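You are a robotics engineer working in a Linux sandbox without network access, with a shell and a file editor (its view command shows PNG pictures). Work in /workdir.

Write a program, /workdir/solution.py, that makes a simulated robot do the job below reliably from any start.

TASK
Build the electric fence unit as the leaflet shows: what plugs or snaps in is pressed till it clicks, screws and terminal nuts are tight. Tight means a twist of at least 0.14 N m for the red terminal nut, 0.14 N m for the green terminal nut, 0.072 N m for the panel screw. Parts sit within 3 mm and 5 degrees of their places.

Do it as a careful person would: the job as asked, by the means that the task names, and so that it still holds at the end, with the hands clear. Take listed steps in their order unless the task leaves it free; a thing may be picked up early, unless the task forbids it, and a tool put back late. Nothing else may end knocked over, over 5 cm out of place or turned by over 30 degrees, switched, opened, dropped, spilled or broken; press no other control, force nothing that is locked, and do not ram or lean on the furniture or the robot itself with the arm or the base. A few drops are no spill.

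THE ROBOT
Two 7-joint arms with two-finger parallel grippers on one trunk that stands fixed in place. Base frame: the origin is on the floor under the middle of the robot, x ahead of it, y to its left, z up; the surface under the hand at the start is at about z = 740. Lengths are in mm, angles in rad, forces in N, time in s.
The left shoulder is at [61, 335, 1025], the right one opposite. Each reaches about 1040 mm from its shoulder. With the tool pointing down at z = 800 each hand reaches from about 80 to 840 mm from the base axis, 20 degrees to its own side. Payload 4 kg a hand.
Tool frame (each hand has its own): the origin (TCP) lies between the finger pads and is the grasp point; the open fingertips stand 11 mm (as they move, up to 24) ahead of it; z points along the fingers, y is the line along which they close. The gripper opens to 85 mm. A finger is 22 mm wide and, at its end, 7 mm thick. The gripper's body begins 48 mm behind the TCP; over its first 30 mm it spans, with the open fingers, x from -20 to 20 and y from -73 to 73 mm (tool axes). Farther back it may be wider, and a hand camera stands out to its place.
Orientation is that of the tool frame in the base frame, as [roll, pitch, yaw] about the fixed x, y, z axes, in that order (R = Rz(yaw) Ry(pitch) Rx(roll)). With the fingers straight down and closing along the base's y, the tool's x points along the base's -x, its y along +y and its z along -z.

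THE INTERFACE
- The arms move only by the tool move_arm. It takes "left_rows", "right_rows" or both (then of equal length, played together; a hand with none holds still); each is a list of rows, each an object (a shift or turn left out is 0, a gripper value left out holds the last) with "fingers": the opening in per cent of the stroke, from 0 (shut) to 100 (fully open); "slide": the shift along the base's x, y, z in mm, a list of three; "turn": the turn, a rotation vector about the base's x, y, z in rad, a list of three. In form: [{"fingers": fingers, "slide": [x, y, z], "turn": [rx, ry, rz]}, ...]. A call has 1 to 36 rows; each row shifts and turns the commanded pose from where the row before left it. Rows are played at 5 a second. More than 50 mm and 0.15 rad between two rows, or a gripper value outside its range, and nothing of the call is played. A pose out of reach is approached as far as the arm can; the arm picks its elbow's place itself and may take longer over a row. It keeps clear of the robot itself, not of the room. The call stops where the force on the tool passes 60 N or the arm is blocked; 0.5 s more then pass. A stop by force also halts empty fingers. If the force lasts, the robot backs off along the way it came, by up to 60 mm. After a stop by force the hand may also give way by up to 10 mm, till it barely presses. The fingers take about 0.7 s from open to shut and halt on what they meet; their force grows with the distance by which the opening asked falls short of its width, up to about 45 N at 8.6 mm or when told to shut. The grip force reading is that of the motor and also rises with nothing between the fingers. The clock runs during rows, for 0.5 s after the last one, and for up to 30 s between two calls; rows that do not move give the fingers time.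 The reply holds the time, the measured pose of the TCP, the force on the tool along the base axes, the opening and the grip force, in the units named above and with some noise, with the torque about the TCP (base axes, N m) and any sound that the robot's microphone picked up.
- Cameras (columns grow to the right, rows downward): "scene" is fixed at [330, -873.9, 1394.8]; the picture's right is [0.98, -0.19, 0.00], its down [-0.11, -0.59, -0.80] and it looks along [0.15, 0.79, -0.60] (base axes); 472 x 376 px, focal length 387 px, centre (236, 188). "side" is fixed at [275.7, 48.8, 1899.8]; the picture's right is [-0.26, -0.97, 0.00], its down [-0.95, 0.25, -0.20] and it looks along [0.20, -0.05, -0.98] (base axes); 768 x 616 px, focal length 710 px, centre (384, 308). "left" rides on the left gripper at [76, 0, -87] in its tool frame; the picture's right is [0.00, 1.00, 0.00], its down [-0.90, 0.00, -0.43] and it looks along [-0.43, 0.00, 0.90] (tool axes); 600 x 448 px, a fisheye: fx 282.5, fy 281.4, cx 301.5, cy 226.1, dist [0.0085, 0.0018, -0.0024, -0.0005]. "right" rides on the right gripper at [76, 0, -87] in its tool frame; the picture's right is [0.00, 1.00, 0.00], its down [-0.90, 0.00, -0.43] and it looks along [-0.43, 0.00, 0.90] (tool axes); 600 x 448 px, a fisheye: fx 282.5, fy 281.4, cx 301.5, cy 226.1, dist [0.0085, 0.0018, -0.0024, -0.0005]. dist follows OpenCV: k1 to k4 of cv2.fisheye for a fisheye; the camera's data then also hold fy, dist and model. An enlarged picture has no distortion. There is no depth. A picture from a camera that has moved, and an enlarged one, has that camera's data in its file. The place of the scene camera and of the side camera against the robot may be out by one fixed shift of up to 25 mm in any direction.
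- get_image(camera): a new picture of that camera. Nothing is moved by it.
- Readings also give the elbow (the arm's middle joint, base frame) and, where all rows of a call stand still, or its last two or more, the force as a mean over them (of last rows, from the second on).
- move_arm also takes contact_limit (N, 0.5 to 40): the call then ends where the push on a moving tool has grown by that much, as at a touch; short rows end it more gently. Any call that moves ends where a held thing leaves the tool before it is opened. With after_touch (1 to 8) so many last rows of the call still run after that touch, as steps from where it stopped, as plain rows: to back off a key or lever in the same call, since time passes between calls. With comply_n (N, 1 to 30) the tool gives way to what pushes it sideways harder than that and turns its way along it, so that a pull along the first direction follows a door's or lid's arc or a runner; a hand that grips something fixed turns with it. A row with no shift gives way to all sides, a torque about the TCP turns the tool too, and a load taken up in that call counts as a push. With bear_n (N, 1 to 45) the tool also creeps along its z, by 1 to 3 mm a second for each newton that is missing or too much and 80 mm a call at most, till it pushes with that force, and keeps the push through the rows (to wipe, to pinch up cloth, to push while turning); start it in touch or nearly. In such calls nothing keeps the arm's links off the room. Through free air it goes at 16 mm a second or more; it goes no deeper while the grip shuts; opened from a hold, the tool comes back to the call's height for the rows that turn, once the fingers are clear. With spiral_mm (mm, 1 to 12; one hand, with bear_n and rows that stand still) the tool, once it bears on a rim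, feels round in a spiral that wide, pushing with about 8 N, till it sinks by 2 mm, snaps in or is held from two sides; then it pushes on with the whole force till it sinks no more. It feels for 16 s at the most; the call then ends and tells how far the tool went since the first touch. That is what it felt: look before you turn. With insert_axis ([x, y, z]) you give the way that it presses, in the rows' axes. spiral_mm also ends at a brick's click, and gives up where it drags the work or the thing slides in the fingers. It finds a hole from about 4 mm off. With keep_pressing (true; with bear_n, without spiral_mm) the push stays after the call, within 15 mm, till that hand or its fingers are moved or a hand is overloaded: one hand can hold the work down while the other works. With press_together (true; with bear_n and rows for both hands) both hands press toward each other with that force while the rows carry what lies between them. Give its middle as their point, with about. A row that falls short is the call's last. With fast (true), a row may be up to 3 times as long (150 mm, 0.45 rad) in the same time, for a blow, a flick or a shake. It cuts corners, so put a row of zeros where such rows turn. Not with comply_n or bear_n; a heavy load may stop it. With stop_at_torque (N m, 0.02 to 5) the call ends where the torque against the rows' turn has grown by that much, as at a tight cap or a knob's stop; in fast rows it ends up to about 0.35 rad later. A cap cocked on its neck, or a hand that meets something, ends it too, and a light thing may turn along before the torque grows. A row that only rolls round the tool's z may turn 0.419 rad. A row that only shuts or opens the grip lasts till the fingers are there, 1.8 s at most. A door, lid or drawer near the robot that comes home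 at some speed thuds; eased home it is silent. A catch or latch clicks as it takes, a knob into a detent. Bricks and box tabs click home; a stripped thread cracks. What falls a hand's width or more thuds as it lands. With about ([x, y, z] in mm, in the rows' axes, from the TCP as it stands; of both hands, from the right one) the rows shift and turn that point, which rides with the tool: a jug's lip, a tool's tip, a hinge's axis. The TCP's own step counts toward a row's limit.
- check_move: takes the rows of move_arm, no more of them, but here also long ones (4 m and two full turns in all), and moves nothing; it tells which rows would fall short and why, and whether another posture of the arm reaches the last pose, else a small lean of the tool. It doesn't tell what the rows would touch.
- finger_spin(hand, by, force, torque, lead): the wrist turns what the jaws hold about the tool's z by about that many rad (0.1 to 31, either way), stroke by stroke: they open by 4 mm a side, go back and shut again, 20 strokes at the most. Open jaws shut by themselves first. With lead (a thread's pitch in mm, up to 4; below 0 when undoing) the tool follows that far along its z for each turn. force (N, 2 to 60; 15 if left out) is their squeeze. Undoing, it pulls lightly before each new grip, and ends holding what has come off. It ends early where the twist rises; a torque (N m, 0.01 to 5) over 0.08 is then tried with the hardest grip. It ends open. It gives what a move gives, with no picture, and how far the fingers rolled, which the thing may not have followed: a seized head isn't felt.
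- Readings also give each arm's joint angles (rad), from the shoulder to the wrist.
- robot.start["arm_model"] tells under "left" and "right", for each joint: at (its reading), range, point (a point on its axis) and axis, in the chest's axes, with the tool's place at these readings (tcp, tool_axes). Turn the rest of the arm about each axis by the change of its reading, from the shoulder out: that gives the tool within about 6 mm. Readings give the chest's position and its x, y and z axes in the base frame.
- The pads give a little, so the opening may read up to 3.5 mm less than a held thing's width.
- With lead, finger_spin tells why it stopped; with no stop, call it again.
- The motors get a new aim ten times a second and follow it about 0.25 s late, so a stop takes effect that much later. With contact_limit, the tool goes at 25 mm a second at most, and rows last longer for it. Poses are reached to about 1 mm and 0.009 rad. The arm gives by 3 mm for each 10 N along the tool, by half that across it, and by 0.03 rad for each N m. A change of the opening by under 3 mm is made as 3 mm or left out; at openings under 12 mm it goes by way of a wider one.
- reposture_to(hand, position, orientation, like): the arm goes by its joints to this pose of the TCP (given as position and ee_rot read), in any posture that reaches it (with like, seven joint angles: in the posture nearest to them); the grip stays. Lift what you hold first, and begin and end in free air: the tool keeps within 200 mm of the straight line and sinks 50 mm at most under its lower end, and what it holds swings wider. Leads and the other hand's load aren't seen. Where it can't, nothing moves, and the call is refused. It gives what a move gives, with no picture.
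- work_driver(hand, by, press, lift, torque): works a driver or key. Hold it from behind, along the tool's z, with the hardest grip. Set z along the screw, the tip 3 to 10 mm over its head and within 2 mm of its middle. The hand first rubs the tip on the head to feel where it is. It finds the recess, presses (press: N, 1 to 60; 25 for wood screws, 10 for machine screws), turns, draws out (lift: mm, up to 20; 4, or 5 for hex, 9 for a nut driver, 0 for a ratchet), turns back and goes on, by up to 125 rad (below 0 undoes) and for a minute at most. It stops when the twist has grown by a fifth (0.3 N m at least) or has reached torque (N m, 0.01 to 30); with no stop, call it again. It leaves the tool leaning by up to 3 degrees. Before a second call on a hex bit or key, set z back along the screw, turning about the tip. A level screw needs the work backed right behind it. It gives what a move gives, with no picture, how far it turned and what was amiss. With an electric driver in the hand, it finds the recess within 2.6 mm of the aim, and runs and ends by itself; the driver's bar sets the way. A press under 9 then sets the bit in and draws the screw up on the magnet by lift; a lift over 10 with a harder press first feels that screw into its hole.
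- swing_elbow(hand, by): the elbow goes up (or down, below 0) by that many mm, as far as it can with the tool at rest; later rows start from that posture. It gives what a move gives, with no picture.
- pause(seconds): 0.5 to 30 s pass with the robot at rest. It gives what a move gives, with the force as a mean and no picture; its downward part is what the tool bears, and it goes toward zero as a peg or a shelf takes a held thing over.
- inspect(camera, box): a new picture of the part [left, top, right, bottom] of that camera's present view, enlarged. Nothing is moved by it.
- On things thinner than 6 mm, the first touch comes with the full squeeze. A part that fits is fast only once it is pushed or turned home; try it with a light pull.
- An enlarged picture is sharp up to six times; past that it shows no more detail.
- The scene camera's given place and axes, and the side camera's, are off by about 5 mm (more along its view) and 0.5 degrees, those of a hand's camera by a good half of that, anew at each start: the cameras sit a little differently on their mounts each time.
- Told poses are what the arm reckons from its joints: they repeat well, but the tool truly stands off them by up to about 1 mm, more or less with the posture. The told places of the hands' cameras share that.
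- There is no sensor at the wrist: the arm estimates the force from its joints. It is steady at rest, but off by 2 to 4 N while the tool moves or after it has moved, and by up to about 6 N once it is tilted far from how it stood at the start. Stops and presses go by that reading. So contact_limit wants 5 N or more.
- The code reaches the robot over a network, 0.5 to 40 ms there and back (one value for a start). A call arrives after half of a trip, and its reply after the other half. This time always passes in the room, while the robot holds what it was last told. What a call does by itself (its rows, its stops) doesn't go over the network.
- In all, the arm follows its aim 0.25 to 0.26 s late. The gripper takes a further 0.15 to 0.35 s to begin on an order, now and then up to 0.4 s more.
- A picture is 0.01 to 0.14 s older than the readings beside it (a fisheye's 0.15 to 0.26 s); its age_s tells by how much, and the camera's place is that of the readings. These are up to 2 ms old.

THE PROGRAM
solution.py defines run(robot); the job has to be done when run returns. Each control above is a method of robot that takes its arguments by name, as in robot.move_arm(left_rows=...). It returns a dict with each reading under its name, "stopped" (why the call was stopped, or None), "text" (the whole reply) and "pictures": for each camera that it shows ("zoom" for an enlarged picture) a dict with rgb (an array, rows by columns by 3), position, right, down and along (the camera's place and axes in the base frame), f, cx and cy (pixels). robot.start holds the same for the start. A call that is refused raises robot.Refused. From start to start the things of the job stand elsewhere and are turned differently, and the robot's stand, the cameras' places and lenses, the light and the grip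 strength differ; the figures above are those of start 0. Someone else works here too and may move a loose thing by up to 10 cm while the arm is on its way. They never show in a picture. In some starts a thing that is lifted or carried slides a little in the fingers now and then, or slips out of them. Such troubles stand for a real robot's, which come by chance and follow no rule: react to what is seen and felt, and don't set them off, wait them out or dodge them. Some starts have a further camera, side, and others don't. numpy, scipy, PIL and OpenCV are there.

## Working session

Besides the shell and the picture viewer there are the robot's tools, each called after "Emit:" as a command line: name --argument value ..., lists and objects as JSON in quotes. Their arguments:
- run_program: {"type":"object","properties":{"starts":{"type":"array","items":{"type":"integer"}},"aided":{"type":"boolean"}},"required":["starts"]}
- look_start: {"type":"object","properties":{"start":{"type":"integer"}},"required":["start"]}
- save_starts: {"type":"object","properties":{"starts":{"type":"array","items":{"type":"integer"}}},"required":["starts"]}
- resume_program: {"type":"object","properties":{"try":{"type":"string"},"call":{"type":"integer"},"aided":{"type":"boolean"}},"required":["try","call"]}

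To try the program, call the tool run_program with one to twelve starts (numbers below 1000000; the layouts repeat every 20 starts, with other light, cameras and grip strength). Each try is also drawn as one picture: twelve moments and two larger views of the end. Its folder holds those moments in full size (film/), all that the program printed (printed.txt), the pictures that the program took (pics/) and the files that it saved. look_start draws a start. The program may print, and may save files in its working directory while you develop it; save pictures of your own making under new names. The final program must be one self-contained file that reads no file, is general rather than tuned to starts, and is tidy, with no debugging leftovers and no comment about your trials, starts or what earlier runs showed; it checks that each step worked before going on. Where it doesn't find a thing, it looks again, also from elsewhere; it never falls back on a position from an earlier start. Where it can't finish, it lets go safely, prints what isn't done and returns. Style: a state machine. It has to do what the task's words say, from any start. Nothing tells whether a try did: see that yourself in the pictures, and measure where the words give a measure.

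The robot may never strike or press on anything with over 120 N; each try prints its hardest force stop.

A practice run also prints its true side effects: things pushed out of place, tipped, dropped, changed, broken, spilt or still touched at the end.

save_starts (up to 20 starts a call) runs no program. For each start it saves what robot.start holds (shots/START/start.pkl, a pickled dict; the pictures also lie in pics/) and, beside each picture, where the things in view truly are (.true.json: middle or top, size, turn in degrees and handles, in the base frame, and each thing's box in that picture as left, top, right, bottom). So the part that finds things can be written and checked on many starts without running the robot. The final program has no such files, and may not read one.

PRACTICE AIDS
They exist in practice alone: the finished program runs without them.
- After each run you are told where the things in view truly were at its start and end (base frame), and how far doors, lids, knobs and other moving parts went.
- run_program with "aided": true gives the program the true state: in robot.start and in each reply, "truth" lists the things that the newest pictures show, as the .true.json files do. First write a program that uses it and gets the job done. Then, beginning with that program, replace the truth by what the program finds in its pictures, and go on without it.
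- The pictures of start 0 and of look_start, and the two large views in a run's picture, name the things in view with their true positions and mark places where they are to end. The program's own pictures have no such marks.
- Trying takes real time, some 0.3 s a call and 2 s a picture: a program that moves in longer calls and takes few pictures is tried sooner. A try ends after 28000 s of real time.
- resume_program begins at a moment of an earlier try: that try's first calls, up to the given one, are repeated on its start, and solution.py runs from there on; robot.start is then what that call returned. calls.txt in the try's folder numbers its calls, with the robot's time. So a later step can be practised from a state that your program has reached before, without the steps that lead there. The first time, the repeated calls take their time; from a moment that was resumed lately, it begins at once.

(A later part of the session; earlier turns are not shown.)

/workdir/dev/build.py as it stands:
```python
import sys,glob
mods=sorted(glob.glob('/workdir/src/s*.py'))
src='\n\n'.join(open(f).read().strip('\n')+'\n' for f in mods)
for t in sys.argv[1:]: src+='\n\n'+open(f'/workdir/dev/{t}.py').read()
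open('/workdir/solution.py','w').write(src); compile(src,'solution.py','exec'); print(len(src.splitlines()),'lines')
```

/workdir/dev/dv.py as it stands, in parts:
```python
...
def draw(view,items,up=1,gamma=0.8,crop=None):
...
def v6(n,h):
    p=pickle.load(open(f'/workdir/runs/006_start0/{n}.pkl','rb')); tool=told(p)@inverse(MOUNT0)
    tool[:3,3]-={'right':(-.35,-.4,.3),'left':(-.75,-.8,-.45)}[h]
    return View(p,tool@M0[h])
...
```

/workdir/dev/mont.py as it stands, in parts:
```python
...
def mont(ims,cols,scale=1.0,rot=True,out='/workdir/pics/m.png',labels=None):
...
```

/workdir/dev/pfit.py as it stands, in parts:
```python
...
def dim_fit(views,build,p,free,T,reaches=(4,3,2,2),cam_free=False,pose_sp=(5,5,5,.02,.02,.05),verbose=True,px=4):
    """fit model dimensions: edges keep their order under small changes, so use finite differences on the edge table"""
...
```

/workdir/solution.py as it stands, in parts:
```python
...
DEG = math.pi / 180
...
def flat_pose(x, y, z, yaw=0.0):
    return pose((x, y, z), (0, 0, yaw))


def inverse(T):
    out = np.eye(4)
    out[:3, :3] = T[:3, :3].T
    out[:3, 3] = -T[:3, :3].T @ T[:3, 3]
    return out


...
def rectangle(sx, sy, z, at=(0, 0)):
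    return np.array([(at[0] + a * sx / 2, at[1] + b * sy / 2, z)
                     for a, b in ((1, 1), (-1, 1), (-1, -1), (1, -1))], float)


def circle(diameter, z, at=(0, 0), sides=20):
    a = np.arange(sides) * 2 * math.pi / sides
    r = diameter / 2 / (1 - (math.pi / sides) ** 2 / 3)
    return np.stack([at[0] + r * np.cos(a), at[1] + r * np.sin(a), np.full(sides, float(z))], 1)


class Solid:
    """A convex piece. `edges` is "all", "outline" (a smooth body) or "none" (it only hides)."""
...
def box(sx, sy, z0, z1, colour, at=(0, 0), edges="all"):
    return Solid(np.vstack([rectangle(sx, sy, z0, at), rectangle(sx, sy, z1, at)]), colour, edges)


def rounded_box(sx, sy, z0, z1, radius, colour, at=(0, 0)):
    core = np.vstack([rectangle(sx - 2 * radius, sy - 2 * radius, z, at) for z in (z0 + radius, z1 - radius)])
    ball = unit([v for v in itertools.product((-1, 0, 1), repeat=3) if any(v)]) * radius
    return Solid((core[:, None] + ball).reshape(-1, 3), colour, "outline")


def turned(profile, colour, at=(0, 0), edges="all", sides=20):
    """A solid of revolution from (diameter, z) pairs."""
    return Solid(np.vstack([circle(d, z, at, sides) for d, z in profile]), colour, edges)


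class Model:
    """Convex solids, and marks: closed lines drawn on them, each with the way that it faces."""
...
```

View /workdir/pics/m.png

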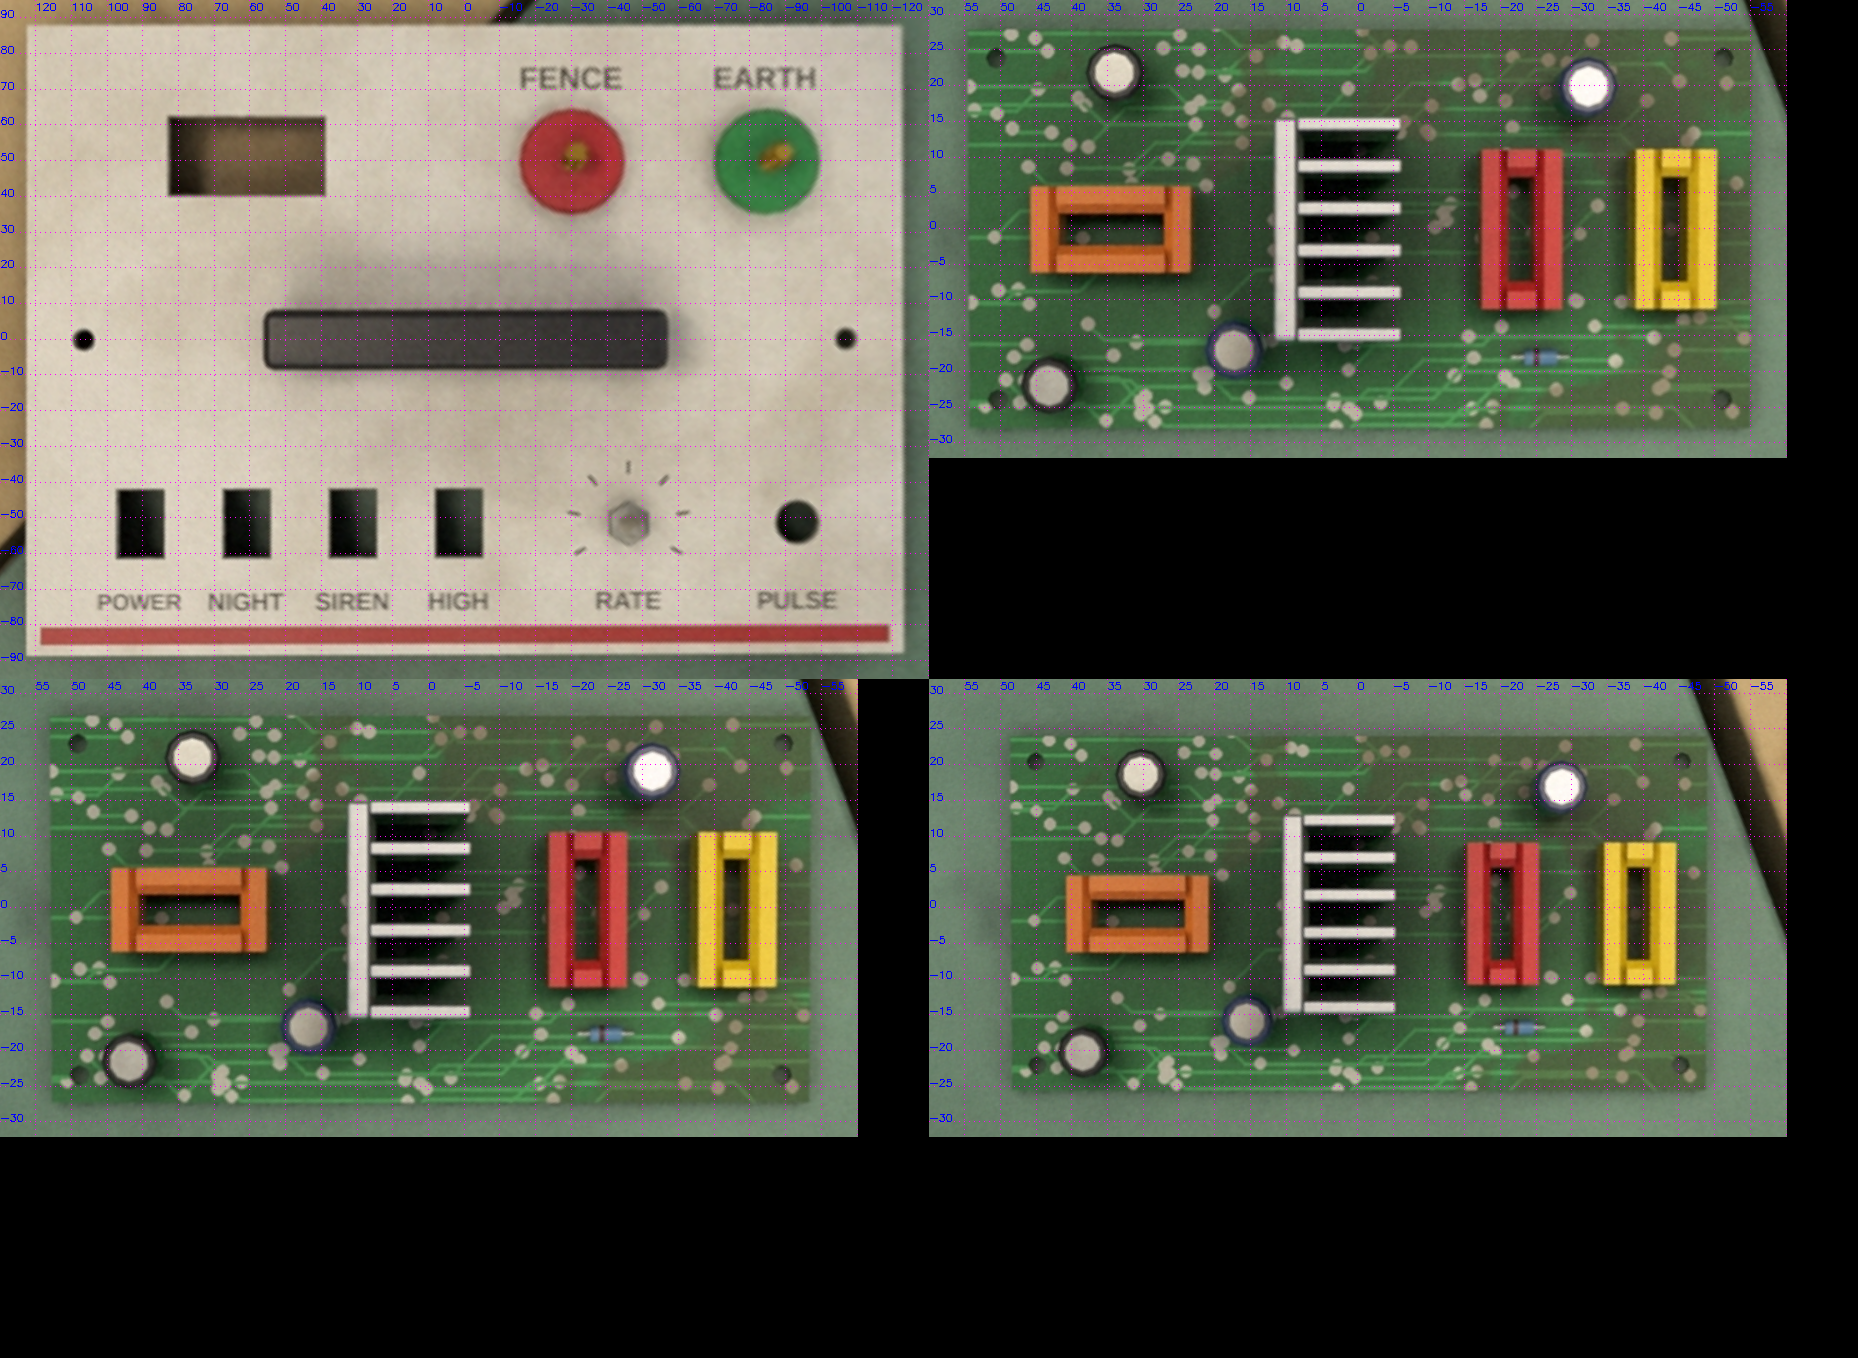

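```bash
cd /workdir
cd dev; cat > fparts.py <<'E'
from pfit import *
def G(p): return type('P',(),p)
def block(p):
    g=G(p); s=[rounded_box(g.sx,g.sy,0,g.h,g.r,'c')]+[box(g.tx,g.ty,g.h-.5,g.h+g.th,'y',(0,a*g.ts)) for a in(1,-1)]
    if 'bx' in p: s.append(box(g.bx,g.by,0,g.bh,'k'))
    return Model(s)
def rocker(p):
    g=G(p); s=[box(19.4,13.5,1,13,'k'),box(g.sx,g.sy,13,g.fz,'k')]
    for a,h in((1,g.hb),(-1,g.hf)):
        s.append(Solid([(x,y,z) for y in(g.ty/2,-g.ty/2) for x,z in((0,17),(0,g.hm),(a*g.tx/2,17),(a*g.tx/2,h))],'k'))
    return Model(s)
def display(p):
    g=G(p); return Model([box(23.5,45.5,1,12,'k'),box(g.sx,g.sy,12,g.h,'k')],[rectangle(g.fx,g.fy,g.fz)])
def cube(p):
    g=G(p); return Model([box(g.sx,g.sy,7,g.h,'o')])
def siren(p):
    g=G(p); return Model([turned([(36,0),(g.d,3),(g.d,g.z1),(g.d2,g.h)],'k')],[circle(g.d3,g.h+.3),circle(g.d4,g.h+.3)])
def lamp(p):
    g=G(p); return Model([turned([(10,0),(12.4,1.2),(12.4,11)],'k'),turned([(g.c-3,11),(g.c,12.2),(g.c,13.8),(g.c-3,15)],'g'),turned([(10,15),(g.d,17.5),(g.d,g.z1),(g.d2,g.h)],'a')])
def knob(p):
    g=G(p); return Model([turned([(g.d,0),(g.d2,g.h)],'g')],[circle(g.d3,g.h+.3)])
def nut(p):
    g=G(p); return Model([turned([(20,0),(20,5.5)],'g'),turned([(20,5.5),(g.d,7.3),(g.d,g.z1),(g.d2,g.h)],'g')])
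def screw(p):
    g=G(p); return Model([turned([(3.6,0),(5,.7),(5,12)],'g',sides=12),turned([(g.d,12),(g.d,g.z1),(g.d2,g.h)],'g',sides=12)])
def panel(p):
    g=G(p); z=g.z
    m=[rectangle(g.rx,g.ry,z,(g.fx,g.r0-i*g.rp)) for i in range(4)]+[rectangle(g.dx,g.dy,z,(g.dcx,g.dcy)),circle(g.ld,z,(g.lx,g.ly))]+[circle(g.sd,z,(0,a*g.sy),12) for a in(1,-1)]
    s=[box(178,248,0,z,'w'),box(g.hx,g.hy,g.hz0,g.hz,'k')]+[box(g.hx,g.legy,z,g.hz0,'k',(0,a*(g.hy-g.legy)/2)) for a in(1,-1)]
    s+=[turned([(g.wd,z),(g.wd,g.wz)],'r',(g.wx,y)) for y in(g.w1,g.w2)]
    return Model(s,m)
def board(p):
    g=G(p)
    s=[box(56,110,0,g.z,'g'),box(g.hx,g.hy,g.z,g.hz,'s',(0,g.hc),'none'),box(g.ox,g.oy,g.z,g.oz,'o',(0,g.oc)),box(g.fx,g.fy,g.z,g.fz,'r',(0,g.rc)),box(g.fx,g.fy,g.z,g.fz,'r',(0,g.yc))]
    return Model(s,[rectangle(g.hx,g.hy,g.hz,(0,g.hc))]+[circle(g.d,g.z,(a*g.a,b*g.b),10) for a in(1,-1) for b in(1,-1)])
J=[('q0','left',block,dict(sx=38,sy=70,h=53,r=4,tx=8,ty=5.5,th=1,ts=24.5),(439,191,185)),
('p0','right',block,dict(sx=30,sy=54,h=47,r=2.5,tx=8,ty=5.5,th=1,ts=19),(723,9,137)),
('p1','right',block,dict(sx=43,sy=50,h=51.5,r=2.5,tx=8,ty=5.5,th=1.3,ts=17,bx=44,by=19,bh=52.3),(665,-491,74)),
('p2','right',siren,dict(d=42,z1=33,d2=36,h=36,d3=28,d4=8),(413,-490,0)),
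('p3','right',cube,dict(sx=22,sy=22,h=29),(474,-225,56)),
('p7','right',rocker,dict(sx=24,sy=18,fz=18,hb=23.8,hf=23.8,hm=22.3,tx=21.4,ty=15.4),(619,-423,102)),
('p8','right',rocker,dict(sx=24,sy=18,fz=18,hb=23.8,hf=23.8,hm=22.3,tx=21.4,ty=15.4),(606,-368,-73)),
('p9','right',rocker,dict(sx=24,sy=18,fz=18,hb=23.8,hf=23.8,hm=22.3,tx=21.4,ty=15.4),(462,-178,0)),
('p11','right',display,dict(sx=28,sy=50,h=20.3,fx=20,fy=42,fz=20.8),(365,-282,192)),
('p12','right',lamp,dict(c=18,d=14,z1=22,d2=9,h=25),(573,-222,0)),
('p13','right',nut,dict(d=25.3,z1=20,d2=21.5,h=22),(553.5,-270,0)),
('p15','right',knob,dict(d=23,d2=21.5,h=17,d3=14),(604.5,-324,0)),
('p6','right',screw,dict(d=9,z1=15,d2=7.5,h=16),(594,-470,0)),
('q2','left',panel,dict(z=21,rx=19.8,ry=13.8,fx=-52,r0=92,rp=30,dx=22.4,dy=44.4,dcx=52,dcy=62,ld=12.6,lx=-52,ly=-94,sd=6,sy=108,hx=14,hy=100,hz0=42,hz=52,legy=12,wd=29,wz=24,wx=50,w1=-30,w2=-85),(648,346.5,43)),
('q1','left',board,dict(z=2,hx=28,hy=16,hz=32,hc=3,ox=12,oy=22,oz=10,oc=33.5,fx=22,fy=11,fz=10,rc=-22,yc=-43,d=3,a=24,b=51),(419,337,159))]
if __name__=='__main__':
  ims=[]
  for n,h,b,p,(x,y,a) in J:
    vs=[v6(n+'t',h),v6(n+'o',h)]; T=flat_pose(x,y,740,a*DEG)
    sp=(3,3,1,0.003,0.003,.03 if a else 0)
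    for v in vs:
        _,Tv=dim_fit([v],b,p,[list(p)[0]],T,reaches=(10,6,3),pose_sp=(3,3,0,0,0,sp[5]),verbose=False); v.camera=T@inverse(Tv)@v.camera
    print(n,b.__name__,end=' '); p2,T=dim_fit(vs,b,p,list(p),T,reaches=(4,3,2),pose_sp=(3,3,0.1,0,0,sp[5]))
    if n[0]=='q' or n in('p1','p7','p9'): ims+=[draw(vs[1],[(b(p2),T)],1)]
  mont(ims,3,1)
E
python3 fparts.py
```

```text
q0 block T [439.01 190.93 739.78] -174.97 lean 0.0 mad 0.24 sx=37.46 sy=69.70 h=52.86 r=4.25 tx=8.18 ty=5.62 th=1.23 ts=24.16
p0 block T [722.97   9.09 739.86] 136.92 lean 0.0 mad 0.29 sx=30.29 sy=54.22 h=47.47 r=3.50 tx=7.77 ty=5.86 th=1.70 ts=17.98
p1 block T [ 665.03 -491.    740.08] 73.98 lean 0.0 mad 0.32 sx=43.57 sy=49.91 h=51.58 r=2.70 tx=7.90 ty=5.61 th=1.42 ts=16.88 bx=44.38 by=17.94 bh=53.12
p2 siren T [ 412.98 -490.    740.12] 0.0 lean 0.0 mad 0.37 d=41.80 z1=32.73 d2=35.53 h=35.94 d3=27.71 d4=8.01
p3 cube T [ 474.   -224.98  740.15] 55.4 lean 0.0 mad 0.83 sx=21.53 sy=21.68 h=28.27
p7 rocker T [ 619.12 -423.13  740.4 ] 102.04 lean 0.0 mad 0.3 sx=24.29 sy=17.89 fz=17.23 hb=24.19 hf=22.60 hm=21.63 tx=21.53 ty=15.82
p8 rocker T [ 606.07 -367.97  740.26] -73.1 lean 0.0 mad 0.3 sx=23.94 sy=17.91 fz=17.26 hb=23.78 hf=23.85 hm=21.67 tx=21.00 ty=15.77
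p9 rocker T [ 462.04 -177.98  740.09] -0.0 lean 0.0 mad 0.17 sx=23.86 sy=18.02 fz=17.91 hb=23.34 hf=23.45 hm=20.88 tx=21.13 ty=15.00
p11 display T [ 365.02 -281.98  740.08] -168.01 lean 0.0 mad 0.17 sx=27.57 sy=49.61 h=20.19 fx=19.31 fy=42.03 fz=20.85
p12 lamp T [ 573.01 -221.88  740.1 ] 0.0 lean 0.0 mad 0.47 c=17.95 d=14.83 z1=21.85 d2=8.96 h=24.93
p13 nut T [ 553.52 -270.01  740.01] 0.0 lean 0.0 mad 0.36 d=25.65 z1=19.95 d2=21.71 h=22.03
p15 knob T [ 604.53 -323.96  740.06] 0.0 lean 0.0 mad 0.41 d=21.97 d2=21.76 h=16.90 d3=13.82
p6 screw T [ 593.89 -469.93  739.94] -0.0 lean 0.0 mad 0.6 d=8.72 z1=15.03 d2=7.24 h=16.18
q2 panel T [648.21 346.5  740.19] 43.0 lean 0.0 mad 0.32 z=19.23 rx=19.41 ry=13.36 fx=-52.00 r0=92.01 rp=29.98 dx=22.29 dy=44.22 dcx=51.86 dcy=61.83 ld=11.59 lx=-51.90 ly=-93.71 sd=5.57 sy=107.83 hx=14.72 hy=102.27 hz0=42.35 hz=50.99 legy=9.78 wd=29.66 wz=21.38 wx=49.79 w1=-29.89 w2=-84.66
q1 board T [418.99 336.99 739.97] 158.99 lean 0.0 mad 0.35 z=1.95 hx=27.83 hy=15.86 hz=31.19 hc=2.78 ox=11.84 oy=21.80 oz=10.55 oc=33.82 fx=21.78 fy=10.90 fz=10.65 rc=-22.04 yc=-42.99 d=2.76 a=23.89 b=50.81
```

View /workdir/pics/m.png

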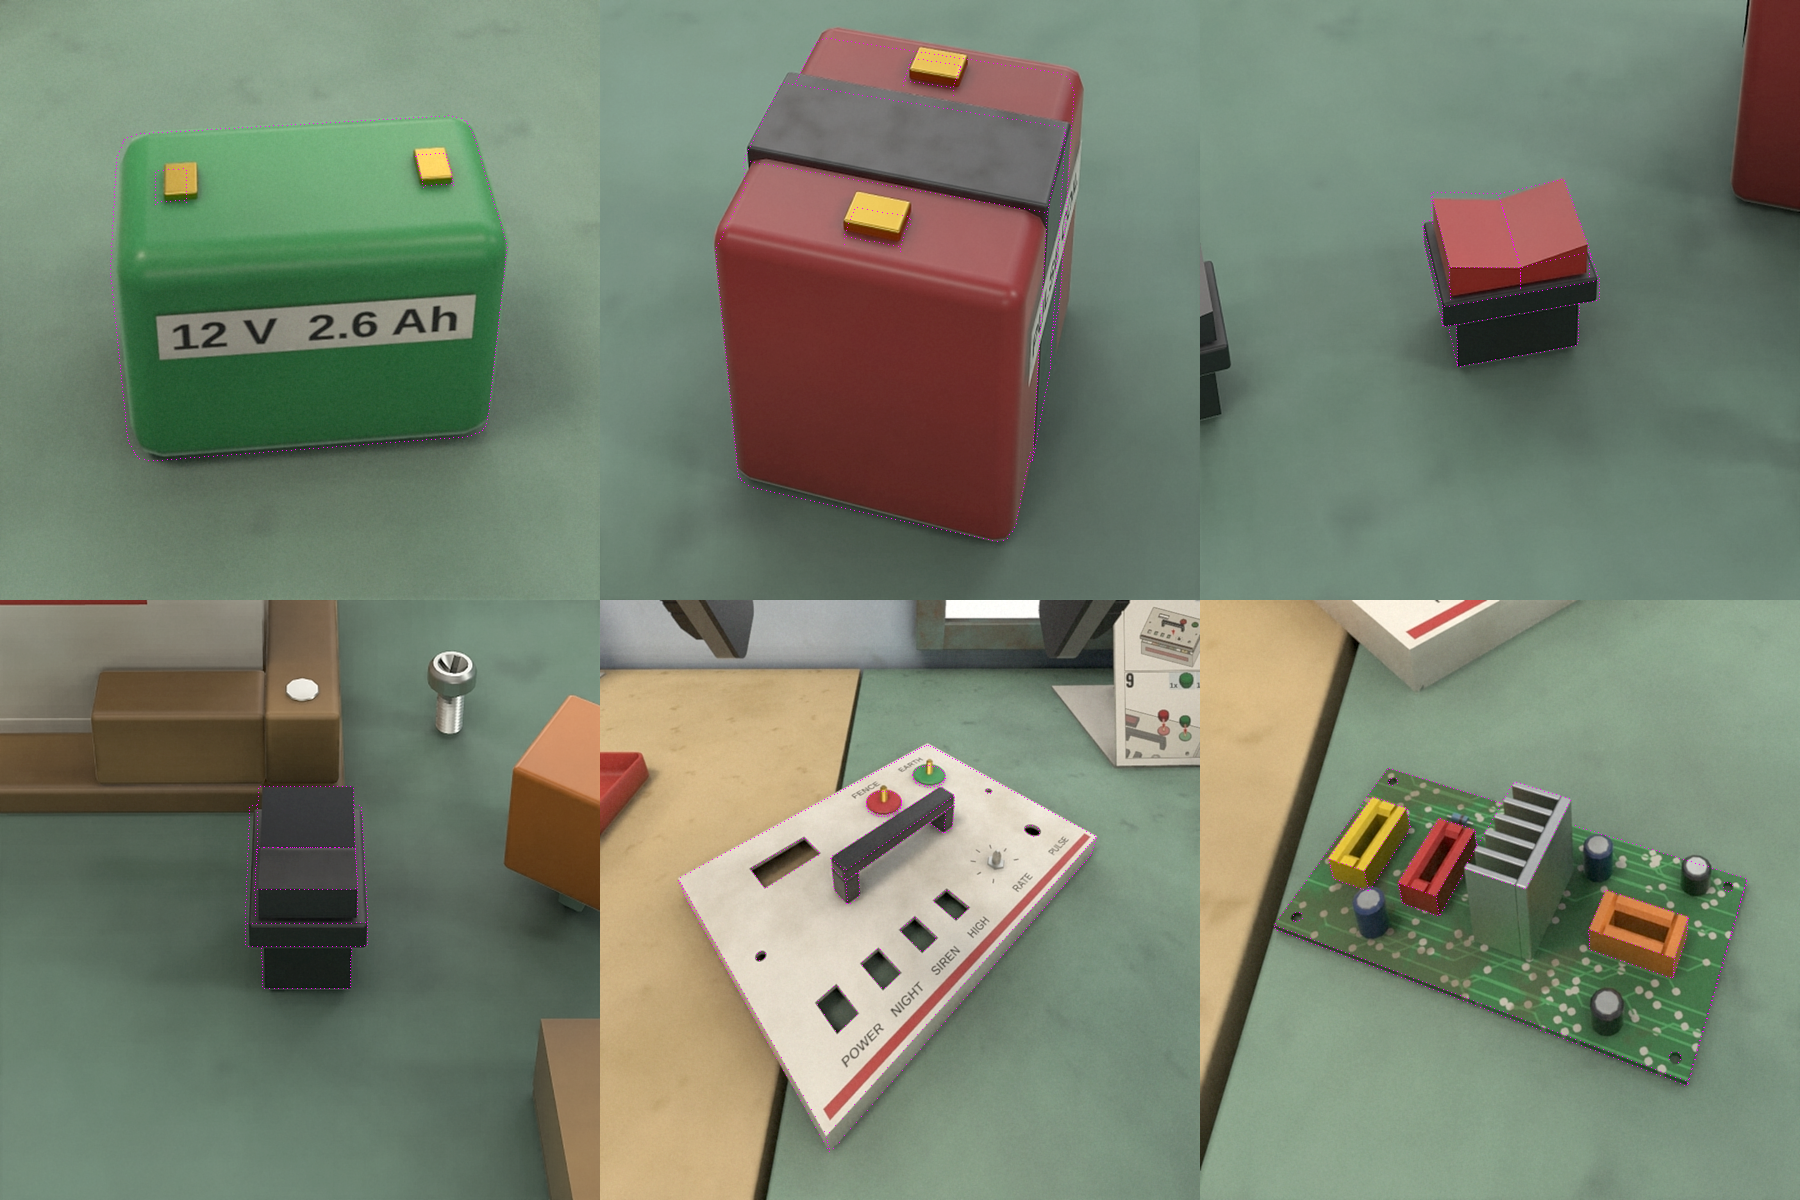

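```bash
cd /workdir; ls; ls src dev; wc -l src/*.py dev/*.py
```

```text
dev
pics
runs
shots
solution.py
src
start0
dev:
build.py
dv.py
fh2.py
fh3.py
fit_housing.py
fp.py
fparts.py
lib0.py
mont.py
ortho.py
pfit.py
tri.py
v1.py
x1.py

src:
s00_head.py
s10_geometry.py
s30_view.py
s40_arm.py
    8 src/s00_head.py
  154 src/s10_geometry.py
  151 src/s30_view.py
  129 src/s40_arm.py
    5 dev/build.py
   38 dev/dv.py
    8 dev/fh2.py
   23 dev/fh3.py
   42 dev/fit_housing.py
   17 dev/fp.py
   60 dev/fparts.py
   53 dev/lib0.py
   18 dev/mont.py
   16 dev/ortho.py
   31 dev/pfit.py
   12 dev/tri.py
    9 dev/v1.py
   28 dev/x1.py
  802 total
```

```bash
cd /workdir; cat src/s00_head.py src/s10_geometry.py src/s30_view.py
```

```text
import itertools
import math

import cv2
import numpy as np
from scipy import ndimage
from scipy.spatial import ConvexHull
from scipy.spatial.transform import Rotation
# ----------------------------------------------------------------------------
# Geometry
# ----------------------------------------------------------------------------

UP = np.array([0.0, 0.0, 1.0])
DEG = math.pi / 180


def pose(position=(0, 0, 0), turn=(0, 0, 0)):
    """4x4 pose from a position and a rotation vector."""
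    T = np.eye(4)
    T[:3, :3] = cv2.Rodrigues(np.array(turn, float))[0]
    T[:3, 3] = position
    return T


def flat_pose(x, y, z, yaw=0.0):
    return pose((x, y, z), (0, 0, yaw))


def inverse(T):
    out = np.eye(4)
    out[:3, :3] = T[:3, :3].T
    out[:3, 3] = -T[:3, :3].T @ T[:3, 3]
    return out


def carry(T, points):
    return np.asarray(points, float) @ T[:3, :3].T + T[:3, 3]


def shifted(T, by):
    out = T.copy()
    out[:3, 3] += by
    return out


def turn_between(A, B):
    """Rotation vector, in the outer frame, that takes pose A's axes to pose B's."""
    return Rotation.from_matrix(B[:3, :3] @ A[:3, :3].T).as_rotvec()


def yaw_of(T):
    return math.atan2(T[1, 0] - T[0, 1], T[0, 0] + T[1, 1])


def lean_of(T):
    return math.acos(np.clip(T[2, 2], -1, 1))


def wrap(angle):
    return (angle + math.pi) % (2 * math.pi) - math.pi


def unit(v):
    v = np.asarray(v, float)
    return v / (np.linalg.norm(v, axis=-1, keepdims=True) + 1e-12)


def rectangle(sx, sy, z, at=(0, 0)):
    return np.array([(at[0] + a * sx / 2, at[1] + b * sy / 2, z)
                     for a, b in ((1, 1), (-1, 1), (-1, -1), (1, -1))], float)


def circle(diameter, z, at=(0, 0), sides=20):
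    a = np.arange(sides) * 2 * math.pi / sides
    r = diameter / 2 / (1 - (math.pi / sides) ** 2 / 3)
    return np.stack([at[0] + r * np.cos(a), at[1] + r * np.sin(a), np.full(sides, float(z))], 1)


class Solid:
    """A convex piece. `edges` is "all", "outline" (a smooth body) or "none" (it only hides)."""

    def __init__(self, points, colour, edges="all"):
        hull = ConvexHull(np.asarray(points, float))
        self.colour = colour
        self.corners = hull.points[hull.vertices]
        _, first, face = np.unique(np.round(hull.equations, 4) + 0.0, axis=0,
                                   return_index=True, return_inverse=True)
        face = face.ravel()
        self.planes = hull.equations[first]
        self.edges = []
        for i, simplex in enumerate(hull.simplices if edges != "none" else []):
            for k, j in enumerate(hull.neighbors[i]):
                if j > i and face[i] != face[j]:
                    a, b = hull.points[np.delete(simplex, k)]
                    na, nb = self.planes[face[i], :3], self.planes[face[j], :3]
                    sharp = edges == "all" and na @ nb < math.cos(35 * DEG)
                    self.edges.append(np.concatenate([a, b, na, nb, [sharp]]))


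def box(sx, sy, z0, z1, colour, at=(0, 0), edges="all"):
    return Solid(np.vstack([rectangle(sx, sy, z0, at), rectangle(sx, sy, z1, at)]), colour, edges)


def rounded_box(sx, sy, z0, z1, radius, colour, at=(0, 0)):
    core = np.vstack([rectangle(sx - 2 * radius, sy - 2 * radius, z, at) for z in (z0 + radius, z1 - radius)])
    ball = unit([v for v in itertools.product((-1, 0, 1), repeat=3) if any(v)]) * radius
    return Solid((core[:, None] + ball).reshape(-1, 3), colour, "outline")


def turned(profile, colour, at=(0, 0), edges="all", sides=20):
    """A solid of revolution from (diameter, z) pairs."""
    return Solid(np.vstack([circle(d, z, at, sides) for d, z in profile]), colour, edges)


class Model:
    """Convex solids, and marks: closed lines drawn on them, each with the way that it faces."""

    def __init__(self, solids, marks=()):
        self.solids = list(solids)
        self.planes = np.vstack([s.planes for s in self.solids])
        self.first_plane = np.cumsum([0] + [len(s.planes) for s in self.solids[:-1]])
        self.corners = np.vstack([s.corners for s in self.solids])
        self.low, self.high = self.corners.min(0), self.corners.max(0)
        self.middle = (self.low + self.high) / 2
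        edges = [e for s in self.solids for e in s.edges]
        for mark in marks:
            line, facing = mark if isinstance(mark, tuple) else (mark, UP)
            edges += [np.concatenate([a, b, facing, facing, [1]]) for a, b in zip(line, np.roll(line, -1, 0))]
        self.edges = np.array(edges).reshape(-1, 13)

    def cast(self, eye, ways, margin=0.0):
        """Rays eye + t * way: t of the first hit (inf for none) and the solid that is hit."""
        slope = ways @ self.planes[:, :3].T
        slope[np.abs(slope) < 1e-9] = 1e-9
        t = -(self.planes[:, :3] @ eye + self.planes[:, 3] - margin) / slope
        enter = np.maximum.reduceat(np.where(slope < 0, t, -np.inf), self.first_plane, 1)
        leave = np.minimum.reduceat(np.where(slope > 0, t, np.inf), self.first_plane, 1)
        enter[(enter > leave) | (leave < 0)] = np.inf
        return enter.min(1), enter.argmin(1)

    def hides(self, eye, points, margin=-0.05):
        return self.cast(eye, points - eye, margin)[0] < 1

    def gap(self, points):
        """A lower bound of each point's distance from the model; below 0 inside."""
        height = points @ self.planes[:, :3].T + self.planes[:, 3]
        return np.maximum.reduceat(height, self.first_plane, 1).min(1)

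    def seen_edges(self, eye, spacing):
        """Points on the edges that show from `eye`, with the edges' directions."""
        a, b = self.edges[:, :3], self.edges[:, 3:6]
        to_eye = unit(eye - (a + b) / 2)
        fa, fb = (self.edges[:, 6:9] * to_eye).sum(1), (self.edges[:, 9:12] * to_eye).sum(1)
        shown = np.where(self.edges[:, 12] > 0, np.maximum(fa, fb) > 0.02, (fa > 0) != (fb > 0))
        a, b = a[shown], b[shown]
        length = np.linalg.norm(b - a, axis=1)
        count = np.diff(np.floor(np.concatenate([[0], np.cumsum(length)]) / spacing + 0.5)).astype(int)
        which = np.repeat(np.arange(len(a)), count)
        part = (np.arange(len(which)) - np.repeat(np.cumsum(count) - count, count) + 0.5) / count[which]
        points = a[which] + part[:, None] * (b - a)[which]
        free = ~self.hides(eye, points)
        return points[free], unit((b - a)[which])[free]
# ----------------------------------------------------------------------------
# Pictures, and fitting models to their edges
# ----------------------------------------------------------------------------

class Lens:
    """A camera's projection. Pixel places are array indices."""

    def __init__(self, picture):
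        self.f = np.array([picture["f"], picture.get("fy", picture["f"])], float)
        self.centre = np.array([picture["cx"], picture["cy"]], float) - 0.5
        self.dist = picture.get("dist")
        self.size = np.array(picture["rgb"].shape[1::-1])

    def bend(self, angle):
        k, a2 = self.dist, angle * angle
        return angle * (1 + a2 * (k[0] + a2 * (k[1] + a2 * (k[2] + a2 * k[3]))))

    def project(self, p):
        if self.dist is None:
            return self.centre + self.f * p[..., :2] / np.maximum(p[..., 2:], 1e-3)
        r = np.linalg.norm(p[..., :2], axis=-1, keepdims=True) + 1e-9
        return self.centre + self.f * p[..., :2] / r * self.bend(np.arctan2(r, p[..., 2:]))

    def ray(self, uv):
        m = (np.asarray(uv, float) - self.centre) / self.f
        if self.dist is None:
            return unit(np.concatenate([m, np.ones_like(m[..., :1])], -1))
        r = np.linalg.norm(m, axis=-1, keepdims=True) + 1e-9
        angle = r
        for _ in range(3):
            angle = angle + r - self.bend(angle)
        return np.concatenate([m / r * np.sin(angle), np.cos(angle)], -1)

    def shows(self, uv, border=3):
        inside = ((uv >= border) & (uv <= self.size - 1 - border)).all(-1)
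        if self.dist is not None:
            inside &= np.linalg.norm((uv - self.centre) / self.f, axis=-1) < 1.03
        return inside


class View:
    """A picture with its camera's pose, and the (model, pose) pairs that stand in its way."""

    def __init__(self, picture, camera, blockers=()):
        self.lens = Lens(picture)
        self.rgb = np.asarray(picture["rgb"], np.float32)
        self.camera = camera
        self.blockers = list(blockers)
        self.slopes = {}

    @property
    def eye(self):
        return self.camera[:3, 3]

    def project(self, points):
        return self.lens.project((points - self.eye) @ self.camera[:3, :3])

    def ray(self, uv):
        return self.lens.ray(uv) @ self.camera[:3, :3].T

    def on_level(self, uv, z):
        way = self.ray(uv)
        return self.eye + way * (z - self.eye[2]) / np.minimum(way[..., 2:], -1e-3)

    def mm_per_pixel(self, point):
        depth = (point - self.eye) @ self.camera[:3, 2] if self.lens.dist is None else np.linalg.norm(point - self.eye)
        return max(depth, 1.0) / self.lens.f[0]

    def open_to(self, points, margin=1.0):
        """Which points are in the picture with no blocker before them."""
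        free = self.lens.shows(self.project(points))
        for model, T in self.blockers:
            back = inverse(T)
            free[free] = ~model.hides(carry(back, self.eye), carry(back, points[free]), margin)
        return free

    def slope(self, blur):
        """The gradients of the picture's three channels, along its columns and its rows."""
        if blur not in self.slopes:
            soft = cv2.GaussianBlur(16 * np.sqrt(self.rgb + 12), (0, 0), blur)
            self.slopes[blur] = [cv2.Sobel(soft, cv2.CV_32F, dx, 1 - dx, ksize=1) / 2 for dx in (1, 0)]
        return self.slopes[blur]

    def contrast(self, uv, normals, blur):
        """How strongly the colour changes across lines with these normals, as the height of a step."""
        gx, gy = (sample(g, uv) for g in self.slope(blur))
        across = gx * normals[..., :1] + gy * normals[..., 1:]
        along = gy * normals[..., :1] - gx * normals[..., 1:]
        return 2.5 * blur * np.maximum(np.linalg.norm(across, axis=-1) - np.linalg.norm(along, axis=-1), 0)


def sample(image, uv):
    """Bilinear samples of an image at an array of pixel places of any shape."""
    flat = np.asarray(uv, np.float32).reshape(-1, 2)
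    grid = np.zeros((len(flat) // 512 + 1, 512, 2), np.float32)
    grid.reshape(-1, 2)[:len(flat)] = flat
    got = cv2.remap(image, grid, None, cv2.INTER_LINEAR, borderMode=cv2.BORDER_REPLICATE)
    return got.reshape(-1, *image.shape[2:])[:len(flat)].reshape(*uv.shape[:-1], *image.shape[2:])


class Outline:
    """The edge points of a model that a view should show, and where it does show them."""

    def __init__(self, view, model, T, pixels=5.0, margin=1.0):
        self.view = view
        self.scale = view.mm_per_pixel(carry(T, model.middle))
        points, ways = model.seen_edges(carry(inverse(T), view.eye), pixels * self.scale)
        free = view.open_to(carry(T, points), margin)
        self.points, ways = points[free], ways[free]
        self.uv = view.project(carry(T, self.points))
        tangent = unit(view.project(carry(T, self.points + 0.1 * ways)) - self.uv)
        self.normals = np.stack([-tangent[:, 1], tangent[:, 0]], 1)
        self.expected = len(self.points)

    def snap(self, reach):
        """Moves each point to the best edge within `reach` pixels; drops those that have none."""
        steps = np.arange(-reach - 1, reach + 1.01, 0.5)
        places = self.uv[:, None] + steps[:, None] * self.normals[:, None]
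        c = self.view.contrast(places, self.normals[:, None], 1.0)
        left, mid, right = c[:, :-2], c[:, 1:-1], c[:, 2:]
        worth = np.where((mid >= left) & (mid > right) & (mid > 5), np.sqrt(np.minimum(mid, 60)), 0)
        worth = worth * np.exp(-0.5 * (steps[1:-1] / (0.7 * reach)) ** 2)
        rows, best = np.arange(len(c)), worth.argmax(1)
        left, mid, right = left[rows, best], mid[rows, best], right[rows, best]
        offset = steps[best + 1] + 0.25 * (left - right) / np.minimum(left - 2 * mid + right, -1e-6)
        keep = worth[rows, best] > 0
        self.uv = (self.uv + offset[:, None] * self.normals)[keep]
        self.points, self.normals = self.points[keep], self.normals[keep]
        self.weights = np.minimum(mid[keep] / 25, 1)
        return self

    def misses(self, T, camera=None):
        """Distances in pixels from the model's edges at pose T to the edges found."""
        camera = self.view.camera if camera is None else camera
        uv = self.view.lens.project(carry(inverse(camera) @ T, self.points))
        return ((uv - self.uv) * self.normals).sum(1)


def robust_fit(misses, weights, x, spread, scale, rounds=4):
    """Least squares that ignores outliers; x has a prior of mean 0 and the given spread."""
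    spread = np.maximum(np.asarray(spread, float), 1e-6)
    for _ in range(rounds):
        r = misses(x)
        J = np.stack([(misses(x + 1e-4 * e) - r) / 1e-4 for e in np.eye(len(x))], 1)
        w = weights / (1 + (r / scale) ** 2) ** 2 / EDGE_NOISE ** 2
        information = J.T @ (w[:, None] * J) + np.diag(spread ** -2)
        x = x - np.linalg.solve(information, J.T @ (w * r) + x / spread ** 2)
    return x


EDGE_NOISE = 1.5
```

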